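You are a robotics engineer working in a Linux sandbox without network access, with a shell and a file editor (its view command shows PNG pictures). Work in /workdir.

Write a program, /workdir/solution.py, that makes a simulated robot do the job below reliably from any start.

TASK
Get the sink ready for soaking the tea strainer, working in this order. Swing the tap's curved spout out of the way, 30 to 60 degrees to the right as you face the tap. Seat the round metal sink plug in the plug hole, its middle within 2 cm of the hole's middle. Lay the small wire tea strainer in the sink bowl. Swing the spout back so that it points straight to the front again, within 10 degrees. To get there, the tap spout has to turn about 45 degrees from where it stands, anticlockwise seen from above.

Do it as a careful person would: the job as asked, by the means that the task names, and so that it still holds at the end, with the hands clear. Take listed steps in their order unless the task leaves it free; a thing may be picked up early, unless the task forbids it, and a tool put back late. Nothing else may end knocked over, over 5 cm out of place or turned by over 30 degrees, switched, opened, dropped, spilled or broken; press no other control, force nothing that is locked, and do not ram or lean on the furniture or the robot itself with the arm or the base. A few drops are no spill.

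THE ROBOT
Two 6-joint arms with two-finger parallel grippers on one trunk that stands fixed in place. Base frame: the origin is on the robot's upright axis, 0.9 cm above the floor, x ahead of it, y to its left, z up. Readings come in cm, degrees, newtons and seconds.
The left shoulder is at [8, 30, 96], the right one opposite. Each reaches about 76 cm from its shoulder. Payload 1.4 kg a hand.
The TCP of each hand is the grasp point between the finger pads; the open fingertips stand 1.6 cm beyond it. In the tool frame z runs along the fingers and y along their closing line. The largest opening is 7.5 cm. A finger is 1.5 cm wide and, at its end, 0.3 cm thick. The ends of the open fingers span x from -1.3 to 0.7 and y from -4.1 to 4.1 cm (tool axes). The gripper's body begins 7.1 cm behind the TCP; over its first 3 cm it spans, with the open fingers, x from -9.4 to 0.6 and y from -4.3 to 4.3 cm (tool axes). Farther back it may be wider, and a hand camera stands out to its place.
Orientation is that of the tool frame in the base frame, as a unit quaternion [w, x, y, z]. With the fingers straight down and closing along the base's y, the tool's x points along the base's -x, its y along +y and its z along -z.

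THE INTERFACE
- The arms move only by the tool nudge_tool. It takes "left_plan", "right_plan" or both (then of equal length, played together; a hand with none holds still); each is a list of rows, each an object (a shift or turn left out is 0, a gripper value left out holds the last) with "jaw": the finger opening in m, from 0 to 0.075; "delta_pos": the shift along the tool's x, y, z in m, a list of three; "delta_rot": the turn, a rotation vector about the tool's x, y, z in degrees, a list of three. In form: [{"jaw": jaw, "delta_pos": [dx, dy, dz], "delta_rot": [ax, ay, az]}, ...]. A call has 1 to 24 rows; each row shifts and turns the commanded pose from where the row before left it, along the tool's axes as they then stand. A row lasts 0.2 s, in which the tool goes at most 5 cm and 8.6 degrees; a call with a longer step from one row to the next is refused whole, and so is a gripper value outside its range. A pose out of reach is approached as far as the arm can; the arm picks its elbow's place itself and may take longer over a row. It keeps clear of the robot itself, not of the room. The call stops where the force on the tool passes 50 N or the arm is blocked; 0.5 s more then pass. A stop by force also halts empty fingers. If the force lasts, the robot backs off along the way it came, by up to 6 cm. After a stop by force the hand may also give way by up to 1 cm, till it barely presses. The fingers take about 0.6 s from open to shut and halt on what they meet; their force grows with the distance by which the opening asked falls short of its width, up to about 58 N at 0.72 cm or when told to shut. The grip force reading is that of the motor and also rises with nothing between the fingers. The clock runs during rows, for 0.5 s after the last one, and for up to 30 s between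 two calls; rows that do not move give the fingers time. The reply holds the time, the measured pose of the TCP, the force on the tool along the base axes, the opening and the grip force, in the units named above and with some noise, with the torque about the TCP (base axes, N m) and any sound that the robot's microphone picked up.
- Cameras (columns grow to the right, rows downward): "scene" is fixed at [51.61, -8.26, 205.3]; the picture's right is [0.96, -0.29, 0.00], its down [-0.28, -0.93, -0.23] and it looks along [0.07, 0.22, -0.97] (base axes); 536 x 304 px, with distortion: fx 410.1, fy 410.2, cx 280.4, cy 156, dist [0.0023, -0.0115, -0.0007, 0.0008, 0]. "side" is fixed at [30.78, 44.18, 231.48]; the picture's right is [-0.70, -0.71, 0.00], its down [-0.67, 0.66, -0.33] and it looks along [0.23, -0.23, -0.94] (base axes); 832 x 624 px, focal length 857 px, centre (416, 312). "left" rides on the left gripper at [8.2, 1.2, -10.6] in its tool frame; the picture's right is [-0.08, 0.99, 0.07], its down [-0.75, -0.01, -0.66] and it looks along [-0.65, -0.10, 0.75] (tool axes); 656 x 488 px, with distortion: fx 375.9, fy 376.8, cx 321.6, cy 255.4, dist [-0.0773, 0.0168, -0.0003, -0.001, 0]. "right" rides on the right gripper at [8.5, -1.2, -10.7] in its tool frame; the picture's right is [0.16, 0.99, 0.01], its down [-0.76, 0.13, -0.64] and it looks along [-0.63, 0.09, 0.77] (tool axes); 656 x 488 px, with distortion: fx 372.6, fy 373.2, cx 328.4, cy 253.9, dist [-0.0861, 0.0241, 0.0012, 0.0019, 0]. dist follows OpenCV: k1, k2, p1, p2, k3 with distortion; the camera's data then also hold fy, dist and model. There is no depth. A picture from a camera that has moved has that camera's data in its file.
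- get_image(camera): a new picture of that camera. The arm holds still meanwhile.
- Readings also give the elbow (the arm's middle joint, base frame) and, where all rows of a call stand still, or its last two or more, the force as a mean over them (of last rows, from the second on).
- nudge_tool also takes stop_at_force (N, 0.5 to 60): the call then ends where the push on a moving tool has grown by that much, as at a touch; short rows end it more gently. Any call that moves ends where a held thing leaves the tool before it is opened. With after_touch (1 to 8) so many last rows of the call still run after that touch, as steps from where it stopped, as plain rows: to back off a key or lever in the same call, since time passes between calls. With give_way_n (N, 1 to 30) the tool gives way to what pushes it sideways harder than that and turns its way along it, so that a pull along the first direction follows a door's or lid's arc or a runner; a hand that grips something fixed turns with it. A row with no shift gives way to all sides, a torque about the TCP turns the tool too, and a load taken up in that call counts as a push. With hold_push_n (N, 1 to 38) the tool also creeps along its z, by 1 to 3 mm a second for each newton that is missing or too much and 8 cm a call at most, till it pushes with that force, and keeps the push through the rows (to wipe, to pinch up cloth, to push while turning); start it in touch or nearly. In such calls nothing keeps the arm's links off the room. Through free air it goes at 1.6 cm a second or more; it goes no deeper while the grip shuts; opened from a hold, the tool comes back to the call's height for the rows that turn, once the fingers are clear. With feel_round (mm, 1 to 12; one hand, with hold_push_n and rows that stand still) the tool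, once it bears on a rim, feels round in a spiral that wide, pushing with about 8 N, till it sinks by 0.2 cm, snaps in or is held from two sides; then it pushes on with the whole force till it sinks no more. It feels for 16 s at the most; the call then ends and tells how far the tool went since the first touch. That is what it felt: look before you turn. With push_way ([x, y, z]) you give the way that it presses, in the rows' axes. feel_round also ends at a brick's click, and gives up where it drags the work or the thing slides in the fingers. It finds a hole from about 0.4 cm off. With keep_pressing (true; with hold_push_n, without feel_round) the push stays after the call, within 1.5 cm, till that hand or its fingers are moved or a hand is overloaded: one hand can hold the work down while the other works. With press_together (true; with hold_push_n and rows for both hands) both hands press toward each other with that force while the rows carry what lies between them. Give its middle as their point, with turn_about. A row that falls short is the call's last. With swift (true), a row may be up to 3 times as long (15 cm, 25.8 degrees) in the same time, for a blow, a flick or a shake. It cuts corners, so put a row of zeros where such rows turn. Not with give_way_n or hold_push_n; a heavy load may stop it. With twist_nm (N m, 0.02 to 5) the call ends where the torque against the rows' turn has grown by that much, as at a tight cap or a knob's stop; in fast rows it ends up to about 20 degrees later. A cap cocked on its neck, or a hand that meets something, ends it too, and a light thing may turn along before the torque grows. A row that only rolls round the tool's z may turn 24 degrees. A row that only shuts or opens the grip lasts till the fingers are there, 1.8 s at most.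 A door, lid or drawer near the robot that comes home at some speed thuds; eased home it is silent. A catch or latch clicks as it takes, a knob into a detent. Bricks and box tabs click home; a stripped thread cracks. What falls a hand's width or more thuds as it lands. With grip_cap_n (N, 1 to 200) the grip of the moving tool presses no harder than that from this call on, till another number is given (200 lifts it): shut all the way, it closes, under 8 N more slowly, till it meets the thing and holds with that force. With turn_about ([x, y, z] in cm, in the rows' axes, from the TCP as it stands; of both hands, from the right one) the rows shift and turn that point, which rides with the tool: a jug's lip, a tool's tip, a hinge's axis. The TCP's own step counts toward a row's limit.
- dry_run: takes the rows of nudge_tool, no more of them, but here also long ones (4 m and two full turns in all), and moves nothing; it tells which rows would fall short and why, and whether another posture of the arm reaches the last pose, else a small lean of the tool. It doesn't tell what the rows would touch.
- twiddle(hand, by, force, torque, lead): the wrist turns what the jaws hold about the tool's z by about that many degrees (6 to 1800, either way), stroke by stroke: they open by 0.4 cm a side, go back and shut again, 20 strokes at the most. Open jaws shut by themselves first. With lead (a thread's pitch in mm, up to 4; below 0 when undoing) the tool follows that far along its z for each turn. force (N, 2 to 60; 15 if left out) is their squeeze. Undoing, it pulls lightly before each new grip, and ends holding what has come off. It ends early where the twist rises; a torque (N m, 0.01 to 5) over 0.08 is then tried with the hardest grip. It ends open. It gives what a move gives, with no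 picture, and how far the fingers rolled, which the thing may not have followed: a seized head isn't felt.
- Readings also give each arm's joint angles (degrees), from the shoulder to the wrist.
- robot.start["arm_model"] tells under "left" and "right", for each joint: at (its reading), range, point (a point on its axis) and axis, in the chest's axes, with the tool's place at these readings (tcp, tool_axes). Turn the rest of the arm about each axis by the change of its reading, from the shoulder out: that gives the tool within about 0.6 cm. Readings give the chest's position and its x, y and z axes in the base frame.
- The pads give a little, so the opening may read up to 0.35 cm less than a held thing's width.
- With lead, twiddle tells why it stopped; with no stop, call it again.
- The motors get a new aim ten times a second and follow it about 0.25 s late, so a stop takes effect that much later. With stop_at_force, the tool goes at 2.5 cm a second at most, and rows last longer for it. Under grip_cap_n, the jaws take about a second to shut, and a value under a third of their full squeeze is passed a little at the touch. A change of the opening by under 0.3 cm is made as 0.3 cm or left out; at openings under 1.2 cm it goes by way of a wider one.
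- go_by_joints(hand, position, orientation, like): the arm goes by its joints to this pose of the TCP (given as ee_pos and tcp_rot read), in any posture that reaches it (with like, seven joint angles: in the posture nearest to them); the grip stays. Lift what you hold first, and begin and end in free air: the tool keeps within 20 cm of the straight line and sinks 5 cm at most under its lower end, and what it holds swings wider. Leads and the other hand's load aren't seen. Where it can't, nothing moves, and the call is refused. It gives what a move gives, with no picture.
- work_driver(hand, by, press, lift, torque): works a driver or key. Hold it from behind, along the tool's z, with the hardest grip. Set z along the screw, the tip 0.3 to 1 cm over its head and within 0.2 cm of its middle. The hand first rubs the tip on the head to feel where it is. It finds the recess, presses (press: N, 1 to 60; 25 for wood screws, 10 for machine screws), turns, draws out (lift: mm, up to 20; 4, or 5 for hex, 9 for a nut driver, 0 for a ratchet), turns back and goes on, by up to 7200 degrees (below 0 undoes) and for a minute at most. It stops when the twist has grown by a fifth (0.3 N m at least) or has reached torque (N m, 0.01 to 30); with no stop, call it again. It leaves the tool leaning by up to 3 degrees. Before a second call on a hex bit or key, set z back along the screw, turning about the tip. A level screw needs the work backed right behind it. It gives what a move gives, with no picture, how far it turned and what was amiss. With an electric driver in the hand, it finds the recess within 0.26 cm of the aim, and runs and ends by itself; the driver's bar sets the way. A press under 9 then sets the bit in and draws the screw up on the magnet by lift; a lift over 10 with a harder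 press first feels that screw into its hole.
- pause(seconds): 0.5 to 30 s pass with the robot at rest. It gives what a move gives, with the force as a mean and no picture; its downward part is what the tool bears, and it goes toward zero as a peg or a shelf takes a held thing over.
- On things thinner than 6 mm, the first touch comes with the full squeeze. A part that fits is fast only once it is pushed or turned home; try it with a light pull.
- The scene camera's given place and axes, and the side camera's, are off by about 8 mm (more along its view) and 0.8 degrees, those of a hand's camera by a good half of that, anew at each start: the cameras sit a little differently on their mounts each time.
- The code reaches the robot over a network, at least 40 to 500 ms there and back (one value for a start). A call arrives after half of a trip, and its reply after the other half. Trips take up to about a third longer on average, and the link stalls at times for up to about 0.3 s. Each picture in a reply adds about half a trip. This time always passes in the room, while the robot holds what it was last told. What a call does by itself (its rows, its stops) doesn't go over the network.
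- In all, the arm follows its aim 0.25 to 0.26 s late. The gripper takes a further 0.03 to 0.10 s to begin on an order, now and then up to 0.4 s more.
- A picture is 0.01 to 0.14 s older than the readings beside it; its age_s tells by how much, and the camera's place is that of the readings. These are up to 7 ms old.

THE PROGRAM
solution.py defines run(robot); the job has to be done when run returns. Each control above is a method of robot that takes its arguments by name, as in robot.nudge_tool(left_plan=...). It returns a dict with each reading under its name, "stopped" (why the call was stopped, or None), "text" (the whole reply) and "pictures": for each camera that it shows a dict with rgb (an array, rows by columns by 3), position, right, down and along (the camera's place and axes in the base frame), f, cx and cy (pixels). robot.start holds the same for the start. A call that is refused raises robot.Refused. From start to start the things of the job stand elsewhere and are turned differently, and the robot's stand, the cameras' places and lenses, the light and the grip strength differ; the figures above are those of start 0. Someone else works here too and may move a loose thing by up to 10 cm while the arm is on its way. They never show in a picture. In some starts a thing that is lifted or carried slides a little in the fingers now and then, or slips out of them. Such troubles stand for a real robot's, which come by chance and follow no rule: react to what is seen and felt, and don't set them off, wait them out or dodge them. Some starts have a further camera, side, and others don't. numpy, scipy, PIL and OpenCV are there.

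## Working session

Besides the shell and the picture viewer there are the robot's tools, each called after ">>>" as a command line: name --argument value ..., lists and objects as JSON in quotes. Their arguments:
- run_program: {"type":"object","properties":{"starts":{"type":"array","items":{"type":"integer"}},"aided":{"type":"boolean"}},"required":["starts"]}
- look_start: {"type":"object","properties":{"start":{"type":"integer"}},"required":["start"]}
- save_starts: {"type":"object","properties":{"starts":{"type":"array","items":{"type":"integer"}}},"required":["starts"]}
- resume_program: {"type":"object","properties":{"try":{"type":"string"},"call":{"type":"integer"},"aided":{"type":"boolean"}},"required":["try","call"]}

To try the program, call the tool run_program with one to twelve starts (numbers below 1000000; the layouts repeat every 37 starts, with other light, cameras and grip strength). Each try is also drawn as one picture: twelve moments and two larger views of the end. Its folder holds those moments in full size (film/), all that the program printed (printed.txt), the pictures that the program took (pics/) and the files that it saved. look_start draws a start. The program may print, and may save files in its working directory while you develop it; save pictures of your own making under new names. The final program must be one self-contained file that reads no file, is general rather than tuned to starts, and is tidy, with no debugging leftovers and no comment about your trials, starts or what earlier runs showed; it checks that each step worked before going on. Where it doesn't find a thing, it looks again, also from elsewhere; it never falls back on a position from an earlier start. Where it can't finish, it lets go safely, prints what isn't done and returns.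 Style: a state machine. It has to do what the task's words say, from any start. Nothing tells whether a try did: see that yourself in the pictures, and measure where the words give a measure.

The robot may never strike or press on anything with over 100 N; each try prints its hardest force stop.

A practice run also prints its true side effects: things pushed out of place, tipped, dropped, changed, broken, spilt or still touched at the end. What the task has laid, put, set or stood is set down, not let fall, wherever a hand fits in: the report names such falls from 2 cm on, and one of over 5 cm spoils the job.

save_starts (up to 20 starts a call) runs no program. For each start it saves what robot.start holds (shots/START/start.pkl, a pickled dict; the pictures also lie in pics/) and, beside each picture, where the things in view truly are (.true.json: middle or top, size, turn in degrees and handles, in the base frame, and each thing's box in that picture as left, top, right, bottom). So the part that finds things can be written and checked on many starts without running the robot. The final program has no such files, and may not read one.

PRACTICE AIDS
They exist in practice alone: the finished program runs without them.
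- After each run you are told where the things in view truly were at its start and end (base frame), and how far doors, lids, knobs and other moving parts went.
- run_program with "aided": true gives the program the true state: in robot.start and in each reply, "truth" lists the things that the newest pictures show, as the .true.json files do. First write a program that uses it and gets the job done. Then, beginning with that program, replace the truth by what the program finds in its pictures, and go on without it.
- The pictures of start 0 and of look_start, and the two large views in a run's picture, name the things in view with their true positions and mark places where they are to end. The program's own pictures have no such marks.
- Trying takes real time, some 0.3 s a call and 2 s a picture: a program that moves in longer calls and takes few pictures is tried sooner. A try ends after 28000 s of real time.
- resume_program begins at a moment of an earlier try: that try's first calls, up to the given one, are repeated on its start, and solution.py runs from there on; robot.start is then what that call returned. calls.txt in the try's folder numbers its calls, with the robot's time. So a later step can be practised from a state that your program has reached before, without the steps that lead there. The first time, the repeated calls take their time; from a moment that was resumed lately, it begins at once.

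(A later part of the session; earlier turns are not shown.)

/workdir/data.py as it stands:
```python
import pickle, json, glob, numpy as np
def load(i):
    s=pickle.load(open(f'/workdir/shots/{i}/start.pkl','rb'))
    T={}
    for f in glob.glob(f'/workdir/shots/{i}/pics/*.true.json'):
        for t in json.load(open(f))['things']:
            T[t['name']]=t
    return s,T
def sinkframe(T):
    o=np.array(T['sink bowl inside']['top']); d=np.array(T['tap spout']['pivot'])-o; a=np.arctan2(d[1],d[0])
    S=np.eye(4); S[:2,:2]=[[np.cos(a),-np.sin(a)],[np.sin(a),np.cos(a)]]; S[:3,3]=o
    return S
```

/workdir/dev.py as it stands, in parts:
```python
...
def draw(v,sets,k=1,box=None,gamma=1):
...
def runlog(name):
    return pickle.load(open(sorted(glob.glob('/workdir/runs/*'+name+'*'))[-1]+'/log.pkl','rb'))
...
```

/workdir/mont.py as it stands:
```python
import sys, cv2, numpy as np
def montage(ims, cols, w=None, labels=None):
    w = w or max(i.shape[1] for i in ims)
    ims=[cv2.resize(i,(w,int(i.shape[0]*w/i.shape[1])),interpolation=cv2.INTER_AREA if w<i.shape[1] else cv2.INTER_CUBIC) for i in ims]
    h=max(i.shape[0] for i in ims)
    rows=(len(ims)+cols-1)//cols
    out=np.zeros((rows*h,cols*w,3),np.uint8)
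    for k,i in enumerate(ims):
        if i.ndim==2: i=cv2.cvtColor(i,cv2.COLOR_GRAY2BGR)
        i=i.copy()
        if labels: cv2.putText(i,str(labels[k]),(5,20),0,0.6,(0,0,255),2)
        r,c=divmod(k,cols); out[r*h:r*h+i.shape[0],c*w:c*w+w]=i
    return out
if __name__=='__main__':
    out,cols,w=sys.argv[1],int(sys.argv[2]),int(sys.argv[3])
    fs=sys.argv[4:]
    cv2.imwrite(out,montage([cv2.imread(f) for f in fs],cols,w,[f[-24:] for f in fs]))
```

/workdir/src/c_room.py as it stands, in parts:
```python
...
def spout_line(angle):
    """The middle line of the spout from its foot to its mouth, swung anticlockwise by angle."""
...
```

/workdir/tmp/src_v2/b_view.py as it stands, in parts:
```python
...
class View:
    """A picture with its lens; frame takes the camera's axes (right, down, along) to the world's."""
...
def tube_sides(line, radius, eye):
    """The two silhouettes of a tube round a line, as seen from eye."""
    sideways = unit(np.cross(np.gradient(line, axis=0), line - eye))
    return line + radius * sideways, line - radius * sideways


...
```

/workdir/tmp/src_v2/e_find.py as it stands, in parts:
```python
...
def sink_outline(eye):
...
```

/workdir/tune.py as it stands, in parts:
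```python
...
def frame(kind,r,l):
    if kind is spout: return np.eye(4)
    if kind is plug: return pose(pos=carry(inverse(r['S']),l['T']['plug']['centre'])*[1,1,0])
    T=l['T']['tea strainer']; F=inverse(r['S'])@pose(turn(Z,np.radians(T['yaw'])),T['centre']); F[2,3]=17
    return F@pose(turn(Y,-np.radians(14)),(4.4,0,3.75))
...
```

>>> run_program --starts '[2001,2002,2005,2000,2010,2023,2025,2022,2003,2018,2021,2033]' --aided true

```text
start 2001: the program ran to its end; ended at 285 s after 132 calls; force stops 0; side effects: none; picture: runs/023_start2001/film.png
truly, at the start (base frame, cm): tap spout middle [75.1, -56.3, 117.6], turned to 0.0 degrees (shut 0.0, open 60.0); plug middle [79.6, -33.9, 74.7], turned 170.0 degrees; kitchen sink plug hole top [66.7, -46.6, 73.4], turned -139.0 degrees; tea strainer middle [32.2, -72.9, 92.7], turned -98.0 degrees; sink bowl inside top [64.8, -44.4, 73.4], turned -139.0 degrees; sponge middle [16.8, -68.8, 92.0]; dish brush middle [10.2, -81.0, 92.4], turned -55.0 degrees; washing-up liquid bottle middle [35.2, -88.0, 100.3], turned 172.0 degrees; bottle cap middle [35.2, -88.0, 109.7], turned 172.0 degrees
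truly, at the end (base frame, cm): tap spout middle [74.9, -56.4, 117.6], turned to 1.1 degrees (shut 0.0, open 60.0); plug middle [67.3, -46.9, 74.7], turned -164.0 degrees; kitchen sink plug hole top [66.7, -46.6, 73.4], turned -139.0 degrees; tea strainer middle [58.6, -54.8, 75.8], turned -29.0 degrees; sink bowl inside top [64.8, -44.4, 73.4], turned -139.0 degrees
truly, parts that move: tap spout turns from 0 (shut) to 60 (open) degrees: 0 at the start, 0 to 44.5 on the way, 1.1 at the end; tap lever turns from 0 (shut) to 40 (open) degrees: 0 at the start, 0 to 0 on the way, 0 at the end; left sink unit sink cupboard door turns from 0 (shut) to 94 (open) degrees: 0 at the start, 0 to 0 on the way, 0 at the end; right sink unit sink cupboard door turns from 0 (shut) to 94 (open) degrees: 0 at the start, 0 to 0 on the way, 0 at the end
Setback in take_plug: the fingers missed the plug
Setback in take_plug: the fingers missed the plug
Done.

start 2002: the program ran to its end; ended at 235 s after 87 calls; force stops 0; side effects: none; picture: runs/023_start2002/film.png
truly, at the start (base frame, cm): tap spout middle [81.1, 29.2, 118.2], turned to 0.0 degrees (shut 0.0, open 60.0); plug middle [73.5, 35.3, 75.3], turned -30.0 degrees; kitchen sink plug hole top [68.4, 28.2, 74.0], turned -85.0 degrees; tea strainer middle [68.1, -5.4, 93.3], turned 107.0 degrees; sink bowl inside top [65.5, 27.9, 74.0], turned -85.0 degrees; sponge middle [45.9, -19.7, 92.6]; dish brush middle [67.2, -34.1, 92.9], turned -3.0 degrees; tap lever middle [89.4, 24.0, 98.2], turned to 0.0 degrees (shut 0.0, open 40.0); top sink unit drawer middle [65.2, -50.4, 78.6], slid to 0.0 (shut 0.0, open 47.5); dish cloth middle [62.6, -60.7, 91.0], its own corners [[44.8, -47.4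, 91.1], [49.2, -77.3, 91.1], [79.4, -73.4, 91.1], [74.9, -43.5, 91.1]], 100% lying open
truly, at the end (base frame, cm): tap spout middle [81.1, 28.9, 118.2], turned to 2.5 degrees (shut 0.0, open 60.0); plug middle [68.2, 28.0, 75.3], turned 6.0 degrees; kitchen sink plug hole top [68.4, 28.2, 74.0], turned -85.0 degrees; tea strainer middle [61.4, 35.8, 76.3], turned -141.0 degrees; sink bowl inside top [65.5, 27.9, 74.0], turned -85.0 degrees; sponge middle [45.9, -19.7, 92.6]
truly, parts that move: tap spout turns from 0 (shut) to 60 (open) degrees: 0 at the start, -0.2 to 43.6 on the way, 2.5 at the end; tap lever turns from 0 (shut) to 40 (open) degrees: 0 at the start, 0 to 0 on the way, 0 at the end; top sink unit drawer slides from 0 (shut) to 475 (open) mm: 0 at the start, 0 to 0 on the way, 0 at the end
Done.

start 2005: the program ran to its end; ended at 216 s after 82 calls; force stops 0; side effects: none; picture: runs/023_start2005/film.png
truly, at the start (base frame, cm): tap spout middle [62.6, 70.2, 117.8], turned to 0.0 degrees (shut 0.0, open 60.0); plug middle [56.4, 59.4, 74.9], turned 174.0 degrees; kitchen sink plug hole top [52.9, 62.0, 73.6], turned -50.0 degrees; tea strainer middle [72.6, 24.2, 93.0], turned 130.0 degrees; sink bowl inside top [50.6, 60.0, 73.6], turned -50.0 degrees; sponge middle [66.7, 13.7, 92.2]
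truly, at the end (base frame, cm): tap spout middle [62.7, 70.0, 117.8], turned to 1.5 degrees (shut 0.0, open 60.0); plug middle [52.6, 62.0, 75.0], turned 149.0 degrees; kitchen sink plug hole top [52.9, 62.0, 73.6], turned -50.0 degrees; tea strainer middle [42.5, 67.5, 76.0], turned -130.0 degrees; sink bowl inside top [50.6, 60.0, 73.6], turned -50.0 degrees
truly, parts that move: tap spout turns from 0 (shut) to 60 (open) degrees: 0 at the start, -0.9 to 44.2 on the way, 1.5 at the end; tap lever turns from 0 (shut) to 40 (open) degrees: 0 at the start, 0 to 0 on the way, 0 at the end; top sink unit drawer slides from 0 (shut) to 475 (open) mm: 0 at the start, 0 to 0 on the way, 0 at the end; left sink unit sink cupboard door turns from 0 (shut) to 94 (open) degrees: 0 at the start, 0 to 0 on the way, 0 at the end
Done.

start 2000: the program ran to its end; ended at 285 s after 119 calls; force stops 0; side effects: none; picture: runs/023_start2000/film.png
truly, at the start (base frame, cm): tap spout middle [83.5, 25.3, 119.2], turned to 0.0 degrees (shut 0.0, open 60.0); plug middle [74.3, 26.3, 76.3], turned 71.0 degrees; kitchen sink plug hole top [70.8, 26.3, 75.0], turned -95.0 degrees; tea strainer middle [65.7, -11.3, 94.3], turned -34.0 degrees; sink bowl inside top [67.8, 26.6, 75.0], turned -95.0 degrees; dish cloth middle [50.1, -60.2, 92.1], its own corners [[34.8, -44.2, 92.1], [34.2, -74.4, 92.1], [64.5, -75.7, 92.1], [65.2, -45.4, 92.1]], 100% lying open; dish brush middle [52.0, -31.3, 94.0], turned 36.0 degrees; sponge middle [45.7, -17.5, 93.6]; top sink unit drawer middle [54.5, -50.6, 79.6], slid to 0.0 (shut 0.0, open 47.5)
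truly, at the end (base frame, cm): tap spout middle [83.4, 24.9, 119.2], turned to 3.0 degrees (shut 0.0, open 60.0); plug middle [70.1, 26.7, 76.3], turned 85.0 degrees; kitchen sink plug hole top [70.8, 26.3, 75.0], turned -95.0 degrees; tea strainer middle [58.6, 19.8, 77.4], turned -86.0 degrees; sink bowl inside top [67.8, 26.6, 75.0], turned -95.0 degrees; sponge middle [45.7, -17.5, 93.6]; dish brush middle [52.0, -31.3, 94.0], turned 36.0 degrees
truly, parts that move: tap spout turns from 0 (shut) to 60 (open) degrees: 0 at the start, 0 to 42.5 on the way, 3 at the end; top sink unit drawer slides from 0 (shut) to 475 (open) mm: 0 at the start, 0 to 0 on the way, 0 at the end; tap lever turns from 0 (shut) to 40 (open) degrees: 0 at the start, 0 to 0 on the way, 0 at the end; right sink unit sink cupboard door turns from 0 (shut) to 94 (open) degrees: 0 at the start, 0 to 0 on the way, 0 at the end
Setback in take_plug: the fingers missed the plug
Done.

start 2010: the program ran to its end; ended at 305 s after 110 calls; force stops 0; side effects: none; picture: runs/023_start2010/film.png
truly, at the start (base frame, cm): tap spout middle [79.1, 30.0, 119.0], turned to 0.0 degrees (shut 0.0, open 60.0); plug middle [55.5, 39.5, 76.1], turned 7.0 degrees; kitchen sink plug hole top [66.4, 29.4, 74.8], turned -88.0 degrees; tea strainer middle [62.1, -6.6, 94.2], turned 102.0 degrees; sink bowl inside top [63.4, 29.3, 74.8], turned -88.0 degrees; sponge middle [49.2, -22.7, 93.4]; dish cloth middle [56.8, -59.1, 91.9], its own corners [[39.6, -45.1, 91.9], [42.8, -75.2, 91.9], [73.1, -72.5, 91.9], [69.9, -42.5, 91.9]], 100% lying open; dish brush middle [60.3, -32.2, 93.8], turned 14.0 degrees; top sink unit drawer middle [59.9, -48.9, 79.5], slid to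 0.0 (shut 0.0, open 47.5)
truly, at the end (base frame, cm): tap spout middle [79.1, 30.0, 119.0], turned to -0.1 degrees (shut 0.0, open 60.0); plug middle [66.3, 29.4, 76.2], turned -82.0 degrees; kitchen sink plug hole top [66.4, 29.4, 74.8], turned -88.0 degrees; tea strainer middle [57.2, 34.3, 77.2], turned -135.0 degrees; sink bowl inside top [63.4, 29.3, 74.8], turned -88.0 degrees; sponge middle [49.2, -22.7, 93.4]
truly, parts that move: tap spout turns from 0 (shut) to 60 (open) degrees: 0 at the start, -0.1 to 44.9 on the way, -0.1 at the end; top sink unit drawer slides from 0 (shut) to 475 (open) mm: 0 at the start, 0 to 0 on the way, 0 at the end; tap lever turns from 0 (shut) to 40 (open) degrees: 0 at the start, 0 to 0 on the way, 0 at the end; left sink unit sink cupboard door turns from 0 (shut) to 94 (open) degrees: 0 at the start, 0 to 0 on the way, 0 at the end
Setback in lay_strainer: the left arm was stopped: stopped in row 6 (left hand): the held thing left the tool; the commanded pose is now the measured one
Done.

start 2023: the program ran to its end; ended at 308 s after 130 calls; force stops 0; side effects: none; picture: runs/023_start2023/film.png
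truly, at the start (base frame, cm): tap spout middle [77.0, 28.7, 119.2], turned to 0.0 degrees (shut 0.0, open 60.0); plug middle [62.5, 42.9, 76.3], turned 31.0 degrees; kitchen sink plug hole top [64.3, 28.1, 75.0], turned -87.0 degrees; tea strainer middle [67.3, -15.3, 94.3], turned -45.0 degrees; sink bowl inside top [61.3, 28.0, 75.0], turned -87.0 degrees; dish cloth middle [55.1, -60.4, 92.0], its own corners [[37.8, -46.5, 92.0], [41.1, -76.6, 92.1], [71.4, -73.8, 92.0], [68.1, -43.8, 92.0]], 100% lying open; sponge middle [50.1, -18.7, 93.6]; top sink unit drawer middle [58.1, -50.3, 79.6], slid to 0.0 (shut 0.0, open 47.5); dish brush middle [62.4, -33.6, 93.9], turned 19.0 degrees
truly, at the end (base frame, cm): tap spout middle [77.0, 28.3, 119.2], turned to 3.3 degrees (shut 0.0, open 60.0); plug middle [63.8, 28.0, 76.3], turned -98.0 degrees; kitchen sink plug hole top [64.3, 28.1, 75.0], turned -87.0 degrees; tea strainer middle [55.8, 21.6, 77.3], turned -66.0 degrees; sink bowl inside top [61.3, 28.0, 75.0], turned -87.0 degrees; sponge middle [50.1, -18.7, 93.6]
truly, parts that move: tap spout turns from 0 (shut) to 60 (open) degrees: 0 at the start, -3.4 to 44.6 on the way, 3.3 at the end; top sink unit drawer slides from 0 (shut) to 475 (open) mm: 0 at the start, 0 to 0 on the way, 0 at the end; tap lever turns from 0 (shut) to 40 (open) degrees: 0 at the start, 0 to 0 on the way, 0 at the end; left sink unit sink cupboard door turns from 0 (shut) to 94 (open) degrees: 0 at the start, 0 to 0 on the way, 0 at the end; second sink unit drawer slides from 0 (shut) to 475 (open) mm: 0 at the start, 0 to 0 on the way, 0 at the end; right sink unit sink cupboard door turns from 0 (shut) to 94 (open) degrees: 0 at the start, 0 to 0 on the way, 0 at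 the end
Done.

start 2025: the program ran to its end; ended at 230 s after 84 calls; force stops 0; side effects: none; picture: runs/023_start2025/film.png
truly, at the start (base frame, cm): tap spout middle [79.1, 29.7, 117.4], turned to 0.0 degrees (shut 0.0, open 60.0); plug middle [70.5, 36.0, 74.5], turned -105.0 degrees; kitchen sink plug hole top [66.4, 28.2, 73.2], turned -83.0 degrees; tea strainer middle [60.6, -10.9, 92.5], turned 109.0 degrees; sink bowl inside top [63.5, 27.8, 73.2], turned -83.0 degrees; sponge middle [47.4, -24.9, 91.8]; dish brush middle [65.7, -33.8, 92.2], turned -15.0 degrees; tap lever middle [87.5, 24.7, 97.4], turned to 0.0 degrees (shut 0.0, open 40.0); top sink unit drawer middle [66.0, -50.4, 77.8], slid to 0.0 (shut 0.0, open 47.5)
truly, at the end (base frame, cm): tap spout middle [79.1, 29.6, 117.4], turned to 1.2 degrees (shut 0.0, open 60.0); plug middle [66.2, 28.3, 74.5], turned -111.0 degrees; kitchen sink plug hole top [66.4, 28.2, 73.2], turned -83.0 degrees; tea strainer middle [57.1, 32.7, 75.6], turned -121.0 degrees; sink bowl inside top [63.5, 27.8, 73.2], turned -83.0 degrees; sponge middle [47.4, -24.9, 91.8]
truly, parts that move: tap spout turns from 0 (shut) to 60 (open) degrees: 0 at the start, -0.5 to 45.9 on the way, 1.2 at the end; tap lever turns from 0 (shut) to 40 (open) degrees: 0 at the start, 0 to 0 on the way, 0 at the end; top sink unit drawer slides from 0 (shut) to 475 (open) mm: 0 at the start, 0 to 0 on the way, 0 at the end
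Done.

start 2022: the program ran to its end; ended at 215 s after 86 calls; force stops 0; side effects: none; picture: runs/023_start2022/film.png
truly, at the start (base frame, cm): tap spout middle [75.2, -60.5, 118.1], turned to 0.0 degrees (shut 0.0, open 60.0); plug middle [59.8, -61.1, 75.2], turned 9.0 degrees; kitchen sink plug hole top [67.3, -50.5, 73.8], turned -142.0 degrees; tea strainer middle [41.1, -74.5, 93.2], turned 129.0 degrees; sink bowl inside top [65.4, -48.2, 73.8], turned -142.0 degrees; sponge middle [20.0, -59.9, 92.5]
truly, at the end (base frame, cm): tap spout middle [75.0, -60.7, 118.1], turned to 1.9 degrees (shut 0.0, open 60.0); plug middle [67.2, -50.3, 75.2], turned 45.0 degrees; kitchen sink plug hole top [67.3, -50.5, 73.8], turned -142.0 degrees; tea strainer middle [60.8, -41.4, 76.2], turned -142.0 degrees; sink bowl inside top [65.4, -48.2, 73.8], turned -142.0 degrees; sponge middle [20.0, -59.9, 92.5]
truly, parts that move: tap spout turns from 0 (shut) to 60 (open) degrees: 0 at the start, 0 to 50.8 on the way, 1.9 at the end; tap lever turns from 0 (shut) to 40 (open) degrees: 0 at the start, 0 to 0 on the way, 0 at the end; left sink unit sink cupboard door turns from 0 (shut) to 94 (open) degrees: 0 at the start, 0 to 0 on the way, 0 at the end; right sink unit sink cupboard door turns from 0 (shut) to 94 (open) degrees: 0 at the start, 0 to 0 on the way, 0 at the end
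Done.

start 2003: the program ran to its end; ended at 218 s after 85 calls; force stops 0; side effects: none; picture: runs/023_start2003/film.png
truly, at the start (base frame, cm): tap spout middle [40.6, 86.4, 119.0], turned to 0.0 degrees (shut 0.0, open 60.0); plug middle [22.3, 82.3, 76.1], turned -57.0 degrees; kitchen sink plug hole top [32.5, 76.6, 74.8], turned -39.0 degrees; tea strainer middle [50.6, 40.8, 94.2], turned -117.0 degrees; sink bowl inside top [30.6, 74.2, 74.8], turned -39.0 degrees; sponge middle [58.8, 30.8, 93.4]; dish brush middle [69.8, 26.3, 93.8], turned 70.0 degrees
truly, at the end (base frame, cm): tap spout middle [40.7, 86.3, 119.0], turned to 1.4 degrees (shut 0.0, open 60.0); plug middle [32.5, 76.5, 76.2], turned -99.0 degrees; kitchen sink plug hole top [32.5, 76.6, 74.8], turned -39.0 degrees; tea strainer middle [40.0, 67.9, 77.2], turned -120.0 degrees; sink bowl inside top [30.6, 74.2, 74.8], turned -39.0 degrees; sponge middle [58.8, 30.8, 93.4]
truly, parts that move: tap spout turns from 0 (shut) to 60 (open) degrees: 0 at the start, 0 to 44.1 on the way, 1.4 at the end; tap lever turns from 0 (shut) to 40 (open) degrees: 0 at the start, 0 to 0 on the way, 0 at the end; right sink unit sink cupboard door turns from 0 (shut) to 94 (open) degrees: 0 at the start, 0 to 0 on the way, 0 at the end
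Setback in take_strainer: the strainer does not show where it was
Done.

start 2018: the program ran to its end; ended at 197 s after 83 calls; force stops 0; side effects: none; picture: runs/023_start2018/film.png
truly, at the start (base frame, cm): tap spout middle [74.6, 52.2, 118.8], turned to 0.0 degrees (shut 0.0, open 60.0); plug middle [63.4, 48.0, 76.0], turned -156.0 degrees; kitchen sink plug hole top [61.9, 51.3, 74.6], turned -86.0 degrees; tea strainer middle [62.6, 15.3, 94.0], turned 132.0 degrees; sink bowl inside top [58.9, 51.0, 74.6], turned -86.0 degrees; sponge middle [43.5, 6.9, 93.2]; dish cloth middle [55.3, -37.5, 91.7], its own corners [[37.6, -24.1, 91.7], [41.7, -54.0, 91.7], [71.9, -50.4, 91.7], [67.8, -20.5, 91.7]], 100% lying open
truly, at the end (base frame, cm): tap spout middle [74.6, 52.0, 118.8], turned to 2.0 degrees (shut 0.0, open 60.0); plug middle [61.9, 51.4, 76.1], turned -176.0 degrees; kitchen sink plug hole top [61.9, 51.3, 74.6], turned -86.0 degrees; tea strainer middle [50.4, 61.1, 77.0], turned -86.0 degrees; sink bowl inside top [58.9, 51.0, 74.6], turned -86.0 degrees; sponge middle [43.5, 6.9, 93.2]; dish cloth middle [55.3, -37.5, 91.7], its own corners [[37.6, -24.1, 91.7], [41.7, -54.0, 91.7], [71.9, -50.4, 91.7], [67.8, -20.5, 91.7]], 100% lying open
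truly, parts that move: tap spout turns from 0 (shut) to 60 (open) degrees: 0 at the start, 0 to 44.4 on the way, 2 at the end; tap lever turns from 0 (shut) to 40 (open) degrees: 0 at the start, 0 to 0 on the way, 0 at the end; top sink unit drawer slides from 0 (shut) to 475 (open) mm: 0 at the start, 0 to 0 on the way, 0 at the end; left sink unit sink cupboard door turns from 0 (shut) to 94 (open) degrees: 0 at the start, 0 to 0 on the way, 0 at the end
Done.

start 2021: the program ran to its end; ended at 272 s after 114 calls; force stops 0; side effects: none; picture: runs/023_start2021/film.png
truly, at the start (base frame, cm): tap spout middle [58.1, 73.2, 118.8], turned to 0.0 degrees (shut 0.0, open 60.0); plug middle [45.3, 65.6, 75.9], turned -93.0 degrees; kitchen sink plug hole top [48.2, 65.3, 74.5], turned -51.0 degrees; tea strainer middle [73.3, 35.4, 93.9], turned -8.0 degrees; sink bowl inside top [45.8, 63.4, 74.5], turned -51.0 degrees
truly, at the end (base frame, cm): tap spout middle [58.2, 73.0, 118.8], turned to 1.8 degrees (shut 0.0, open 60.0); plug middle [47.9, 65.1, 75.9], turned -107.0 degrees; kitchen sink plug hole top [48.2, 65.3, 74.5], turned -51.0 degrees; tea strainer middle [49.2, 55.5, 76.9], turned -22.0 degrees; sink bowl inside top [45.8, 63.4, 74.5], turned -51.0 degrees
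truly, parts that move: tap spout turns from 0 (shut) to 60 (open) degrees: 0 at the start, -0.1 to 44.8 on the way, 1.8 at the end; tap lever turns from 0 (shut) to 40 (open) degrees: 0 at the start, 0 to 0 on the way, 0 at the end; top sink unit drawer slides from 0 (shut) to 475 (open) mm: 0 at the start, 0 to 0 on the way, 0 at the end; right sink unit sink cupboard door turns from 0 (shut) to 94 (open) degrees: 0 at the start, 0 to 0 on the way, 0 at the end
Setback in take_plug: the fingers missed the plug
Done.

start 2033: the program ran to its end; ended at 209 s after 84 calls; force stops 0; side effects: none; picture: runs/023_start2033/film.png
truly, at the start (base frame, cm): tap spout middle [77.7, 37.5, 118.8], turned to 0.0 degrees (shut 0.0, open 60.0); plug middle [49.2, 54.0, 75.9], turned 12.0 degrees; kitchen sink plug hole top [65.0, 37.7, 74.6], turned -91.0 degrees; tea strainer middle [65.0, 2.6, 93.9], turned 151.0 degrees; sink bowl inside top [62.0, 37.7, 74.6], turned -91.0 degrees; dish cloth middle [50.3, -50.1, 91.7], its own corners [[33.9, -35.1, 91.7], [35.3, -65.4, 91.7], [65.7, -64.5, 91.7], [64.3, -34.3, 91.7]], 100% lying open; top sink unit drawer middle [54.0, -40.2, 79.2], slid to 0.0 (shut 0.0, open 47.5); sponge middle [46.0, -9.8, 93.2]
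truly, at the end (base frame, cm): tap spout middle [77.8, 36.9, 118.8], turned to 3.9 degrees (shut 0.0, open 60.0); plug middle [65.3, 37.6, 76.0], turned -147.0 degrees; kitchen sink plug hole top [65.0, 37.7, 74.6], turned -91.0 degrees; tea strainer middle [67.9, 47.3, 77.0], turned 134.0 degrees; sink bowl inside top [62.0, 37.7, 74.6], turned -91.0 degrees; dish cloth middle [50.3, -50.1, 91.7], its own corners [[33.9, -35.1, 91.7], [35.3, -65.4, 91.7], [65.7, -64.5, 91.7], [64.3, -34.3, 91.7]], 100% lying open; top sink unit drawer middle [54.0, -40.2, 79.2], slid to 0.0 (shut 0.0, open 47.5); sponge middle [46.0, -9.8, 93.2]
truly, parts that move: tap spout turns from 0 (shut) to 60 (open) degrees: 0 at the start, 0 to 43.6 on the way, 3.9 at the end; top sink unit drawer slides from 0 (shut) to 475 (open) mm: 0 at the start, 0 to 0 on the way, 0 at the end; tap lever turns from 0 (shut) to 40 (open) degrees: 0 at the start, 0 to 0 on the way, 0 at the end; left sink unit sink cupboard door turns from 0 (shut) to 94 (open) degrees: 0 at the start, 0 to 0 on the way, 0 at the end
Done.
```

```bash
cd /workdir; python chk.py 023
```

```text
2000 KAApT!pTSpstLstLscBB sink 1.22 1.23 look>=0.45 cl 1.0 T settle F 20 A glide w 2.23 0.0 1.9 0.6 1.74 2.28
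     plug 74 81 68 83 67 55 60; str 69 80 73 75; fit 51(0.7) 57; spout 26(2.5) 52 37 36;
2001 KAApT!pTSpT!pTSpstLscBB sink 0.65 1.20 look>=0.41 cl 0.2 T settle F 16 T settle w 2.24 0.8 2.08 0.0 1.98 1.73 2.24
     plug 70 80 56 68 61 70 62 18(16.3) 78 80 49 65 62; str 63 72 79; fit 57; spout 33 47 47 45;
2002 KAApTSpstLscBB sink 1.23 1.17 look>=0.46 cl 1.3 S glide F 15 t settle w 2.22 1.89 0.26 2.27
     plug 70 67 44 73 67; str 53 73 59; fit 28; spout 35 20 48 37;
2003 KAApTSpst!stLscBB sink 0.89 1.16 look>=0.43 cl 1.5 A set_jaw F 11 t travel w 2.2 1.96 1.75 2.2
     plug 91 76 67 59 65; str 67 58 31(32.3) 82 86 80; fit 14(5.5) 59; spout 49 56 49 36;
2005 KAApTSpstLscBB sink 1.27 0.94 look>=0.00 cl 1.6 L release F 16 B settle w 2.2 2.0 0.56 2.28
     plug 73 67 67 67 73; str 68 88 61; fit 38; spout 31 68 54 42;
2010 KAApTSpstL!LstLscBB sink 1.18 1.15 look>=0.49 cl 0.9 L release F 12 L travel w 2.23 1.92 0.59 0.56 2.26
     plug 80 69 53 58 56; str 76 74 32(5.6) 69 74 69; fit 28 45; spout 51 58 41 43; L:travel:stopped in row 6 (left hand): the held thing left the tool; the comman
2018 KAApTSpstLscBB sink 1.03 0.95 look>=0.46 cl 1.4 A release F 16 S travel w 2.18 1.92 1.7 2.19
     plug 96 94 69 68 66; str 60 72 56; fit 48; spout 51 48 36 47;
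2021 KAApT!pTSpstDstLscBB sink 1.11 1.06 look>=0.00 cl 1.7 B set_jaw F 17 S glide w 2.21 0.0 1.96 0.0 1.75 2.21
     plug 87 74 55 9(8.9) 75 73 75 65 53; str 74 85 68 69; fit 60 57; spout 43 39 28 45;
2022 KAApTSpstLscBB sink 1.27 1.01 look>=0.36 cl 1.4 B set_jaw F 17 A settle w 2.15 1.96 1.74 2.18
     plug 78 75 75 66 61; str 65 77 78; fit 60; spout 66 48 18 31;
2023 KAApTSpstLstLscTSpscBB sink 1.15 1.18 look>=0.32 cl 0.8 B release F 18 B settle w 2.21 1.95 0.61 1.73 1.98 2.27
     plug 79 80 75 61 59(1.6) 62 61 58; str 71 78 81 55 68; fit 42 47(0.7); spout 23(3.5) 49 58 28;
2025 KAApTSpstLscBB sink 0.87 0.95 look>=0.00 cl 1.3 L release F 15 S glide w 2.25 1.92 0.63 2.28
     plug 73 74 80 58 64; str 73 68 65; fit 58(0.8); spout 27 40 54 32;
2033 KAApTSpstLscBB sink 0.92 1.23 look>=0.47 cl 0.8 B release F 11 A settle w 2.2 2.1 0.59 2.2
     plug 76 76 58 72 68; str 78 85 62; fit 43; spout 30 44 42 37;
```

```bash
cd /workdir && grep -n "STATE\|FOUND\|look\|Setback" runs/023_start2023/trace.txt | cut -c1-170 | sed -n '1,8p;40,62p'; echo; grep -n "STATE\|FOUND\|look\|Setback" runs/023_start2000/trace.txt | cut -c1-170 | sed -n '1,26p'; echo; sed -n '/STATE find_plug/,/STATE find_strainer/p' runs/023_start2001/trace.txt | cut -c1-170 | head -60
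```

```text
1:STATE find_sink
4:STATE swing_away
6:   look 0 1.01 [-23.2   1.2  30.5] y-4 p19 l-12
8:   look 1 1.00 [-25.2   2.3  44.4] y-9 p42 l-26
9:   FOUND spout 0.23 -3.5 truth 0.0
18:STATE swing_away
20:   look 2 0.96 [-19.6 -15.1  41.7] y7 p44 l-18
21:   FOUND spout 0.49 43.5 truth 43.8
103:   look 15 0.34 [-6.  -5.3  5.8] y-70 p8 l1
111:STATE find_strainer
113:   look 16 0.53 [-10.3  -4.2  12.4] y28 p3 l2
114:   FOUND str 0.55 (array([-5.9, -5.8,  2.5]), -70, 1) truth (array([-5.8, -6.1,  2.7]), -69, 3)
115:STATE check_plug
117:   look 17 0.32 [-2.1  2.7 12.5] y50 p-5 l-19
118:   FOUND plug 0.59 [3.2 1.3 0. ] truth (array([ 2.8, -0.2, -0.1]), 0)
119:STATE take_plug
123:   look 18 0.47 [1.2 0.1 9.2] y0 p23 l-1
124:   FOUND plug 0.62 [ 2.9 -0.2  0. ] truth (array([ 2.8, -0.2, -0.1]), 0)
129:STATE seat_plug
132:   look 19 0.52 [ 2.5 -0.4  4.5] y0 p23 l0
141:STATE find_plug
143:   look 20 0.43 [-1.5  0.  10.7] y79 p-6 l-9
144:   FOUND plug 0.61 [ 2.7 -0.   0. ] truth (array([ 2.5, -0.1, -0.1]), 0)
145:STATE find_strainer
147:   look 21 0.76 [-6.3 -1.9 17.2] y90 p-31 l0
148:   FOUND str 0.68 (array([-5.8, -5.8,  2.9]), -69, 1) truth (array([-5.8, -6.1,  2.7]), -69, 3)
149:STATE check_plug
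151:   look 22 0.48 [-7.8  3.8 14.8] y82 p-16 l-1
152:   FOUND plug 0.58 [ 2.6 -0.2  0. ] truth (array([ 2.5, -0.1, -0.1]), 0)
153:STATE swing_back
155:   look 23 0.96 [-21.2  -7.2  49.6] y86 p-21 l-44

1:STATE find_sink
4:STATE swing_away
6:   look 0 1.00 [-27.6  -8.6  39.3] y2 p41 l2
8:   look 1 0.96 [-14.7  -3.4  41. ] y1 p54 l-7
9:   FOUND spout 0.26 2.5 truth 0.0
21:STATE swing_away
23:   look 2 1.00 [-22.7  -7.5  45.9] y1 p51 l-2
24:   FOUND spout 0.52 41.5 truth 41.9
25:STATE find_plug
27:   look 3 0.81 [-13.    4.9  34.1] y-82 p-9 l32
28:   FOUND plug 0.74 [6.4 0.2 0. ] truth (array([ 6.5,  0.3, -0.1]), 0)
30:   look 4 0.60 [ 1.6 -2.3 11.3] y-95 p-14 l37
31:   FOUND plug 0.81 [6.5 0.2 0. ] truth (array([ 6.5,  0.3, -0.1]), 0)
32:STATE take_plug
36:   look 5 0.66 [ 4.2 -0.   9. ] y-4 p52 l7
37:   FOUND plug 0.68 [6.5 0.2 0. ] truth (array([ 6.5,  0.3, -0.1]), 0)
47:Setback in take_plug: the fingers missed the plug
48:STATE find_plug
52:   look 6 0.60 [ 3.6  0.6 17.8] y-82 p7 l51
53:   FOUND plug 0.83 [5.5 0.2 0. ] truth (array([ 5.4,  0.2, -0.1]), 0)
54:STATE take_plug
58:   look 7 0.64 [3.6 0.8 9.7] y-27 p50 l14
59:   FOUND plug 0.67 [5.5 0.2 0. ] truth (array([ 5.4,  0.2, -0.1]), 0)
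67:STATE seat_plug
70:   look 8 0.47 [2.8 0.5 3.9] y-21 p48 l13
76:STATE find_plug

STATE find_plug
     travel r t47 [-12.4   2.7  33.7] y145 p-31 l-29 lag [ 0.1  0.2 -0.5] F [3. 1. 2.] w 7.46 0.1 cl14.4 
   look 3 0.94 [-12.6   2.9  33.5] y146 p-31 l-29
   FOUND plug 0.70 [ 2.  17.5  0. ] truth (array([ 1.8, 18.1, -0.1]), 0)
     travel r t51 [-6.1 13.  22.1] y110 p12 l-47 lag [ 0.4 -0.  -0.3] F [-8. -1. -1.] w 7.46 0.0 cl6.1 
   look 4 0.88 [-6.6 13.  21.6] y110 p12 l-47
   FOUND plug 0.80 [ 1.8 18.3  0. ] truth (array([ 1.8, 18.1, -0.1]), 0)
STATE take_plug
   plan left inf
   plan right 59.0 [ 1.3 17.2  2.7] y94 p53 l-44 2.0
     travel r t55 [ 0.5 15.2  9.2] y93 p53 l-44 lag [-0.1 -0.1 -0.9] F [-0. -0.  1.] w 3.46 0.0 cl3.5 
   look 5 0.70 [ 0.6 14.8  9.1] y93 p53 l-44
   FOUND plug 0.56 [ 1.7 17.6  0. ] truth (array([ 1.8, 18.1, -0.1]), 0)
     settle r t58 [ 0.9 15.4  5. ] y94 p52 l-43 lag [-0.   0.2 -0.6] F [-8. -0.  3.] w 3.46 0.1 cl1.5 
     settle r t59 [ 0.9 15.7  5.5] y93 p53 l-44 lag [ 0.1  0.2 -0.2] F [-1. -0.  1.] w 3.46 0.1 cl1.5 
     settle r t60 [ 1.4 16.5  3. ] y93 p53 l-44 lag [-0.2  0.3 -1. ] F [-15.   1.   4.] w 3.46 0.1 cl0.5 
     settle r t62 [ 1.5 16.6  3.1] y93 p53 l-44 lag [-0.4  0.4 -1.3] F [-6.  1.  2.] w 3.46 0.0 cl0.4 
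     settle r t63 [ 1.4 16.6  3. ] y93 p54 l-44 lag [-0.6  0.4 -1.3] F [ 3. -1. -0.] w 3.46 0.0 cl0.2 
     settle r t64 [ 1.3 16.6  3.1] y94 p53 l-44 lag [-0.7  0.4 -1.3] F [-4.  0.  2.] w 3.46 0.1 cl0.5 
     set_jaw r t67 [ 2.4 16.6  4.4] y92 p54 l-47 lag [-1.4  1.2 -2.7] F [ 5. -2.  0.] w 0.8 34.0 cl0.8 
Setback in take_plug: the fingers missed the plug
STATE find_plug
     release r t68 [ 1.6 16.4  3.1] y93 p52 l-44 lag [-0.7  0.7 -1.3] F [ 3. -1.  0.] w 3.52 0.0 cl0.5 
     release r t70 [ 0.4 15.1  8. ] y94 p53 l-43 lag [-0.  -0.3  0.6] F [ 7.  0. -1.] w 3.52 0.1 cl2.6 
     travel r t73 [-5.3 13.4 22.7] y124 p14 l-49 lag [0.1 0.2 1.3] F [-2.  0. -2.] w 7.49 0.0 cl7.0 
   look 6 0.96 [-5.3 13.4 22.7] y124 p14 l-49
   FOUND plug 0.68 [-0.1 17.6  0. ] truth (array([ 0.1, 17.6, -0.1]), 0)
STATE take_plug
   plan left inf
   plan right 34.5 [-0.4 16.9  2.6] y89 p52 l-34 2.0
     travel r t78 [-1.4 15.   9.1] y89 p52 l-34 lag [ 0.  -0.1 -0.7] F [-7.  1.  2.] w 3.71 0.1 cl4.2 
   look 7 0.71 [-1.5 15.   9.2] y89 p53 l-34
   FOUND plug 0.61 [ 0. 17.  0.] truth (array([ 0.1, 17.6, -0.1]), 0)
     settle r t80 [-0.6 15.5  5. ] y89 p52 l-34 lag [-0.1 -0.1 -0.4] F [-8.  2.  2.] w 3.71 0.0 cl2.1 
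     settle r t81 [-0.7 15.5  5. ] y89 p52 l-33 lag [ 0.1 -0.1  0.9] F [ 1.  1. -1.] w 3.71 0.1 cl2.2 
     settle r t82 [-0.8 15.4  4.9] y89 p52 l-33 lag [ 0.3 -0.2  1.3] F [ 7.  0. -3.] w 3.71 0.1 cl2.1 
     settle r t84 [-0.7 15.4  5.2] y89 p52 l-33 lag [ 0.5 -0.1  1.6] F [-8.  1.  0.] w 3.71 0.0 cl2.3 
     settle r t85 [-0.1 16.2  3.1] y89 p53 l-34 lag [-0.2  0.2 -1.1] F [-8.  0.  3.] w 3.71 0.0 cl1.2 
     settle r t86 [ 0.2 16.4  3.2] y89 p53 l-34 lag [-0.6  0.5 -1.8] F [-7. -0.  3.] w 3.71 0.1 cl1.3 
     settle r t88 [-0.  16.7  3.2] y88 p54 l-35 lag [-0.3  0.4 -0.1] F [ 6. -1. -1.] w 3.71 0.1 cl1.2 
     settle r t89 [-0.1 16.6  3.1] y88 p54 l-34 lag [-0.7  0.2 -0.7] F [ 4. -0. -1.] w 3.71 0.0 cl1.1 
     set_jaw r t91 [-0.4 16.4  2.8] y89 p52 l-33 lag [-0.3  0.2 -0.4] F [ 5. -0.  0.] w 2.08 26.7 cl1.1 
STATE seat_plug
     glide r t92 [-0.9 15.9  3.4] y90 p51 l-32 lag [0.4 0.1 1.8] F [ 6. -1. -4.] w 2.08 27.2 cl1.7 
     travel r t96 [ 2.5 -1.   3.6] y107 p52 l-32 lag [ 0.4 -0.2  1.4] F [ 6. -4. -3.] w 2.08 26.6 cl2.0 
   look 8 0.54 [ 2.7 -0.8  3.7] y107 p52 l-32
     settle r t98 [ 2.6 -0.9  3.4] y107 p52 l-33 lag [ 0.6 -0.2  1.6] F [ 5. -2. -2.] w 2.08 26.9 cl1.6 
     settle r t99 [ 2.7 -0.8  3.4] y107 p52 l-33 lag [ 0.7 -0.3  1.7] F [-1.  1. -2.] w 2.08 26.3 cl1.7 
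     settle r t100 [ 2.9 -0.7  3.8] y107 p53 l-34 lag [ 0.7 -0.3  1.7] F [-1.  1. -3.] w 2.08 26.9 cl2.0 
     settle r t102 [ 3.2 -0.7  2.9] y107 p53 l-34 lag [-0.1  0.1 -0.6] F [0. 1. 1.] w 2.08 26.6 cl1.1 
     glide r t105 [ 3.1 -0.6  2.6] y107 p53 l-35 lag [-0.1 -0.1 -0.3] F [ 1. -1.  0.] w 2.08 26.1 cl0.7 
     release r t106 [ 3.4 -0.5  3. ] y107 p53 l-36 lag [-0.4  0.1 -0.6] F [2. 0. 0.] w 3.68 0.1 cl1.1 
     release r t108 [ 3.  -2.3  7.9] y107 p53 l-35 lag [-0.1 -0.   0.6] F [ 6. -2. -2.] w 3.68 0.0 cl2.2 
STATE find_plug
     travel r t112 [-2.6  4.  16.7] y130 p-10 l-33 lag [0.1 0.1 1.2] F [-8. -0. -2.] w 7.46 0.0 cl3.5 
   look 9 0.64 [-2.5  4.1 16.8] y129 p-10 l-33
   FOUND plug 0.70 [3.3 0.9 0. ] truth (array([ 3.1,  0.9, -0.1]), 0)
STATE take_plug
   plan left inf
   plan right 0.5 [3.3 0.9 2.6] y36 p40 l0 2.0
```

```bash
cd /workdir && sed -n '32,50p' runs/023_start2000/trace.txt | cut -c1-170; echo; sed -n '/STATE find_plug/,/STATE find_strainer/p' runs/023_start2001/trace.txt | cut -c1-170 | sed -n '61,80p'; echo; sed -n '9,17p' runs/023_start2023/trace.txt | cut -c1-170
cat > t27.py <<'E'
from dev import *
ims=[]
for nm,i in (('023_start2023',17),('023_start2023',1),('023_start2000',1)):
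    l=runlog(nm)[i]; v=View(l['pic']); v.frame=l['true']@l['cam']; eye=v.frame[:3,3]
    ims.append(draw(v,[(sink_outline(eye)[::3],(0,255,0)),(np.concatenate(tube_sides(spout_line(0)[::2],1.05,eye)),(0,0,255))],1,None,.8))
cv2.imwrite('tmp/m.png',montage(ims,3))
E
python t27.py
```

```text
STATE take_plug
   plan left 7.6 [6.5 0.2 2.6] y-4 p52 l6 2.0
   plan right inf
     travel l t64 [4.5 0.1 9.3] y-4 p52 l7 lag [ 0.   0.1 -0.6] F [-7.  0.  1.] w 4.23 0.0 cl4.1 
   look 5 0.66 [ 4.2 -0.   9. ] y-4 p52 l7
   FOUND plug 0.68 [6.5 0.2 0. ] truth (array([ 6.5,  0.3, -0.1]), 0)
     settle l t67 [5.9 0.4 5.7] y-4 p53 l6 lag [-0.3 -0.  -0.8] F [-8. -0.  1.] w 4.23 0.2 cl4.3 
     settle l t68 [5.6 0.2 4.8] y-4 p52 l6 lag [ 0.  -0.1  0.6] F [ 5. -0. -1.] w 4.23 0.0 cl3.6 
     settle l t70 [6.1 0.1 6.2] y-4 p53 l6 lag [-0.  -0.   0.5] F [ 6.  0. -0.] w 4.23 0.0 cl4.7 
     settle l t71 [5.7 0.2 5.6] y-4 p52 l6 lag [-0.1  0.1  0.1] F [-13.   0.  -0.] w 4.23 0.1 cl4.3 
     settle l t73 [6.6 0.4 3. ] y-4 p53 l6 lag [-0.2 -0.1 -1. ] F [ 1. -0.  1.] w 4.23 0.1 cl1.6 
     settle l t74 [6.9 0.3 2.9] y-4 p53 l6 lag [-0.7 -0.2 -1.5] F [-5.  1.  2.] w 4.23 0.0 cl1.3 
     settle l t76 [ 6.8 -0.1  2.6] y-4 p53 l6 lag [-0.9  0.1 -1.4] F [ 1. -0.  1.] w 4.23 0.2 cl1.0 
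     settle l t77 [6.5 0.1 2.6] y-4 p52 l6 lag [-0.6  0.2 -1.2] F [-7.  1.  2.] w 4.23 0.0 cl1.4 
     set_jaw l t80 [6.7 0.2 3.1] y-4 p52 l6 lag [-0.8  0.1 -1.7] F [-2. -0.  2.] w 0.0 0.2 cl1.7 
Setback in take_plug: the fingers missed the plug
STATE find_plug
     release l t82 [6.4 0.2 2.6] y-4 p52 l6 lag [-0.5  0.1 -1.2] F [ 0. -0.  1.] w 4.4 0.0 cl1.5 
     release l t84 [ 4.6 -0.   7.4] y-5 p51 l6 lag [0.1 0.3 0.8] F [ 0. -1. -2.] w 4.4 0.1 cl4.4 

     travel r t118 [2.  0.  9.6] y36 p40 l-0 lag [-0.1 -0.1 -0.6] F [-1.  0.  0.] w 4.48 0.0 cl4.6 
   look 10 0.61 [1.7 0.2 9.6] y36 p40 l-1
   FOUND plug 0.62 [3.1 0.9 0. ] truth (array([ 3.1,  0.9, -0.1]), 0)
     settle r t121 [2.6 0.5 5.7] y36 p40 l-0 lag [ 0.1 -0.1 -0.5] F [-5.  1.  1.] w 4.48 0.0 cl5.5 
     settle r t123 [3.2 1.  2.8] y36 p40 l0 lag [-0.  -0.  -0.6] F [-7.  2.  2.] w 4.48 0.0 cl4.5 
     set_jaw r t126 [3.3 1.1 2.9] y36 p41 l0 lag [-0.2 -0.  -0.6] F [-4.  1.  1.] w 0.0 38.4 cl4.4 
Setback in take_plug: the fingers missed the plug
STATE find_plug
     release r t128 [3.3 1.1 2.9] y36 p41 l0 lag [-0.2 -0.1 -0.6] F [ 1. -0.  1.] w 4.45 0.1 cl4.4 
     release r t130 [2.4 0.5 8.5] y36 p41 l0 lag [-0.2 -0.1  0.7] F [ 7. -2. -2.] w 4.45 0.2 cl5.2 
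     travel r t136 [ 4.1  0.2 14.2] y-48 p5 l39 lag [ 0.  -0.2  1. ] F [ 8. -2. -1.] w 7.46 0.0 cl6.4 
   look 11 0.76 [ 3.9  0.  14.1] y-48 p4 l39
   FOUND plug 0.18 [13.5 18.1  0. ] truth (array([-0.1,  9.1, -0.1]), 0)
     travel r t140 [-9.4 -5.6 23.1] y-31 p-3 l16 lag [0.1 0.1 0.9] F [ 1.  0. -2.] w 7.46 0.0 cl7.0 
   look 12 0.72 [-9.2 -5.5 23.3] y-31 p-3 l16
   FOUND plug 0.78 [-0.1  9.   0. ] truth (array([-0.1,  9.1, -0.1]), 0)
     travel r t144 [ 0.9  3.2 21.6] y-56 p-17 l48 lag [-0.1  0.1 -0.1] F [ 3. -1.  2.] w 7.46 0.0 cl5.4 
   look 13 0.88 [ 0.8  3.  21.3] y-56 p-17 l48
   FOUND plug 0.80 [0.  9.1 0. ] truth (array([-0.1,  9.1, -0.1]), 0)
STATE take_plug

   FOUND spout 0.23 -3.5 truth 0.0
     travel l t15 [-1.3  3.8 39.7] y-23 p101 l0 lag [ 0.2 -0.2 -0.7] F [1. 1. 3.] w 7.49 0.0 cl8.5 
     settle l t16 [ 1.8  2.3 39.5] y-24 p100 l-0 lag [ 0.4 -0.1 -0.3] F [-2.  0. -0.] w 7.49 0.1 cl5.3 
     settle l t18 [ 5.1  1.  40.2] y-23 p100 l0 lag [ 0.4 -0.2 -0.4] F [-7. -0. -1.] w 7.49 0.2 cl2.2 
     set_jaw l t23 [ 5.1  0.3 40.1] y-25 p99 l-0 lag [ 0.4  0.4 -0.3] F [0. 0. 1.] w 2.21 15.7 cl1.6 
     glide l t28 [ 10.5 -12.9  40. ] y26 p100 l-1 lag [ 0.2 -0.1 -0.4] F [-9.  4. -0.] w 2.21 15.7 cl9.6 
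     settle l t30 [ 10.6 -12.9  40. ] y26 p100 l-1 lag [ 0.3 -0.3 -0.2] F [-11.   5.   1.] w 2.21 16.6 cl9.6 
     release l t32 [ 10.7 -13.1  40.2] y26 p100 l0 lag [ 0.2 -0.2 -0.4] F [-4.  3. -1.] w 7.49 0.0 cl2.1 
     release l t34 [  4.6 -16.1  38.5] y25 p100 l1 lag [-0.4  0.1  1. ] F [ 7. -4.  1.] w 7.49 0.1 cl7.4 
```

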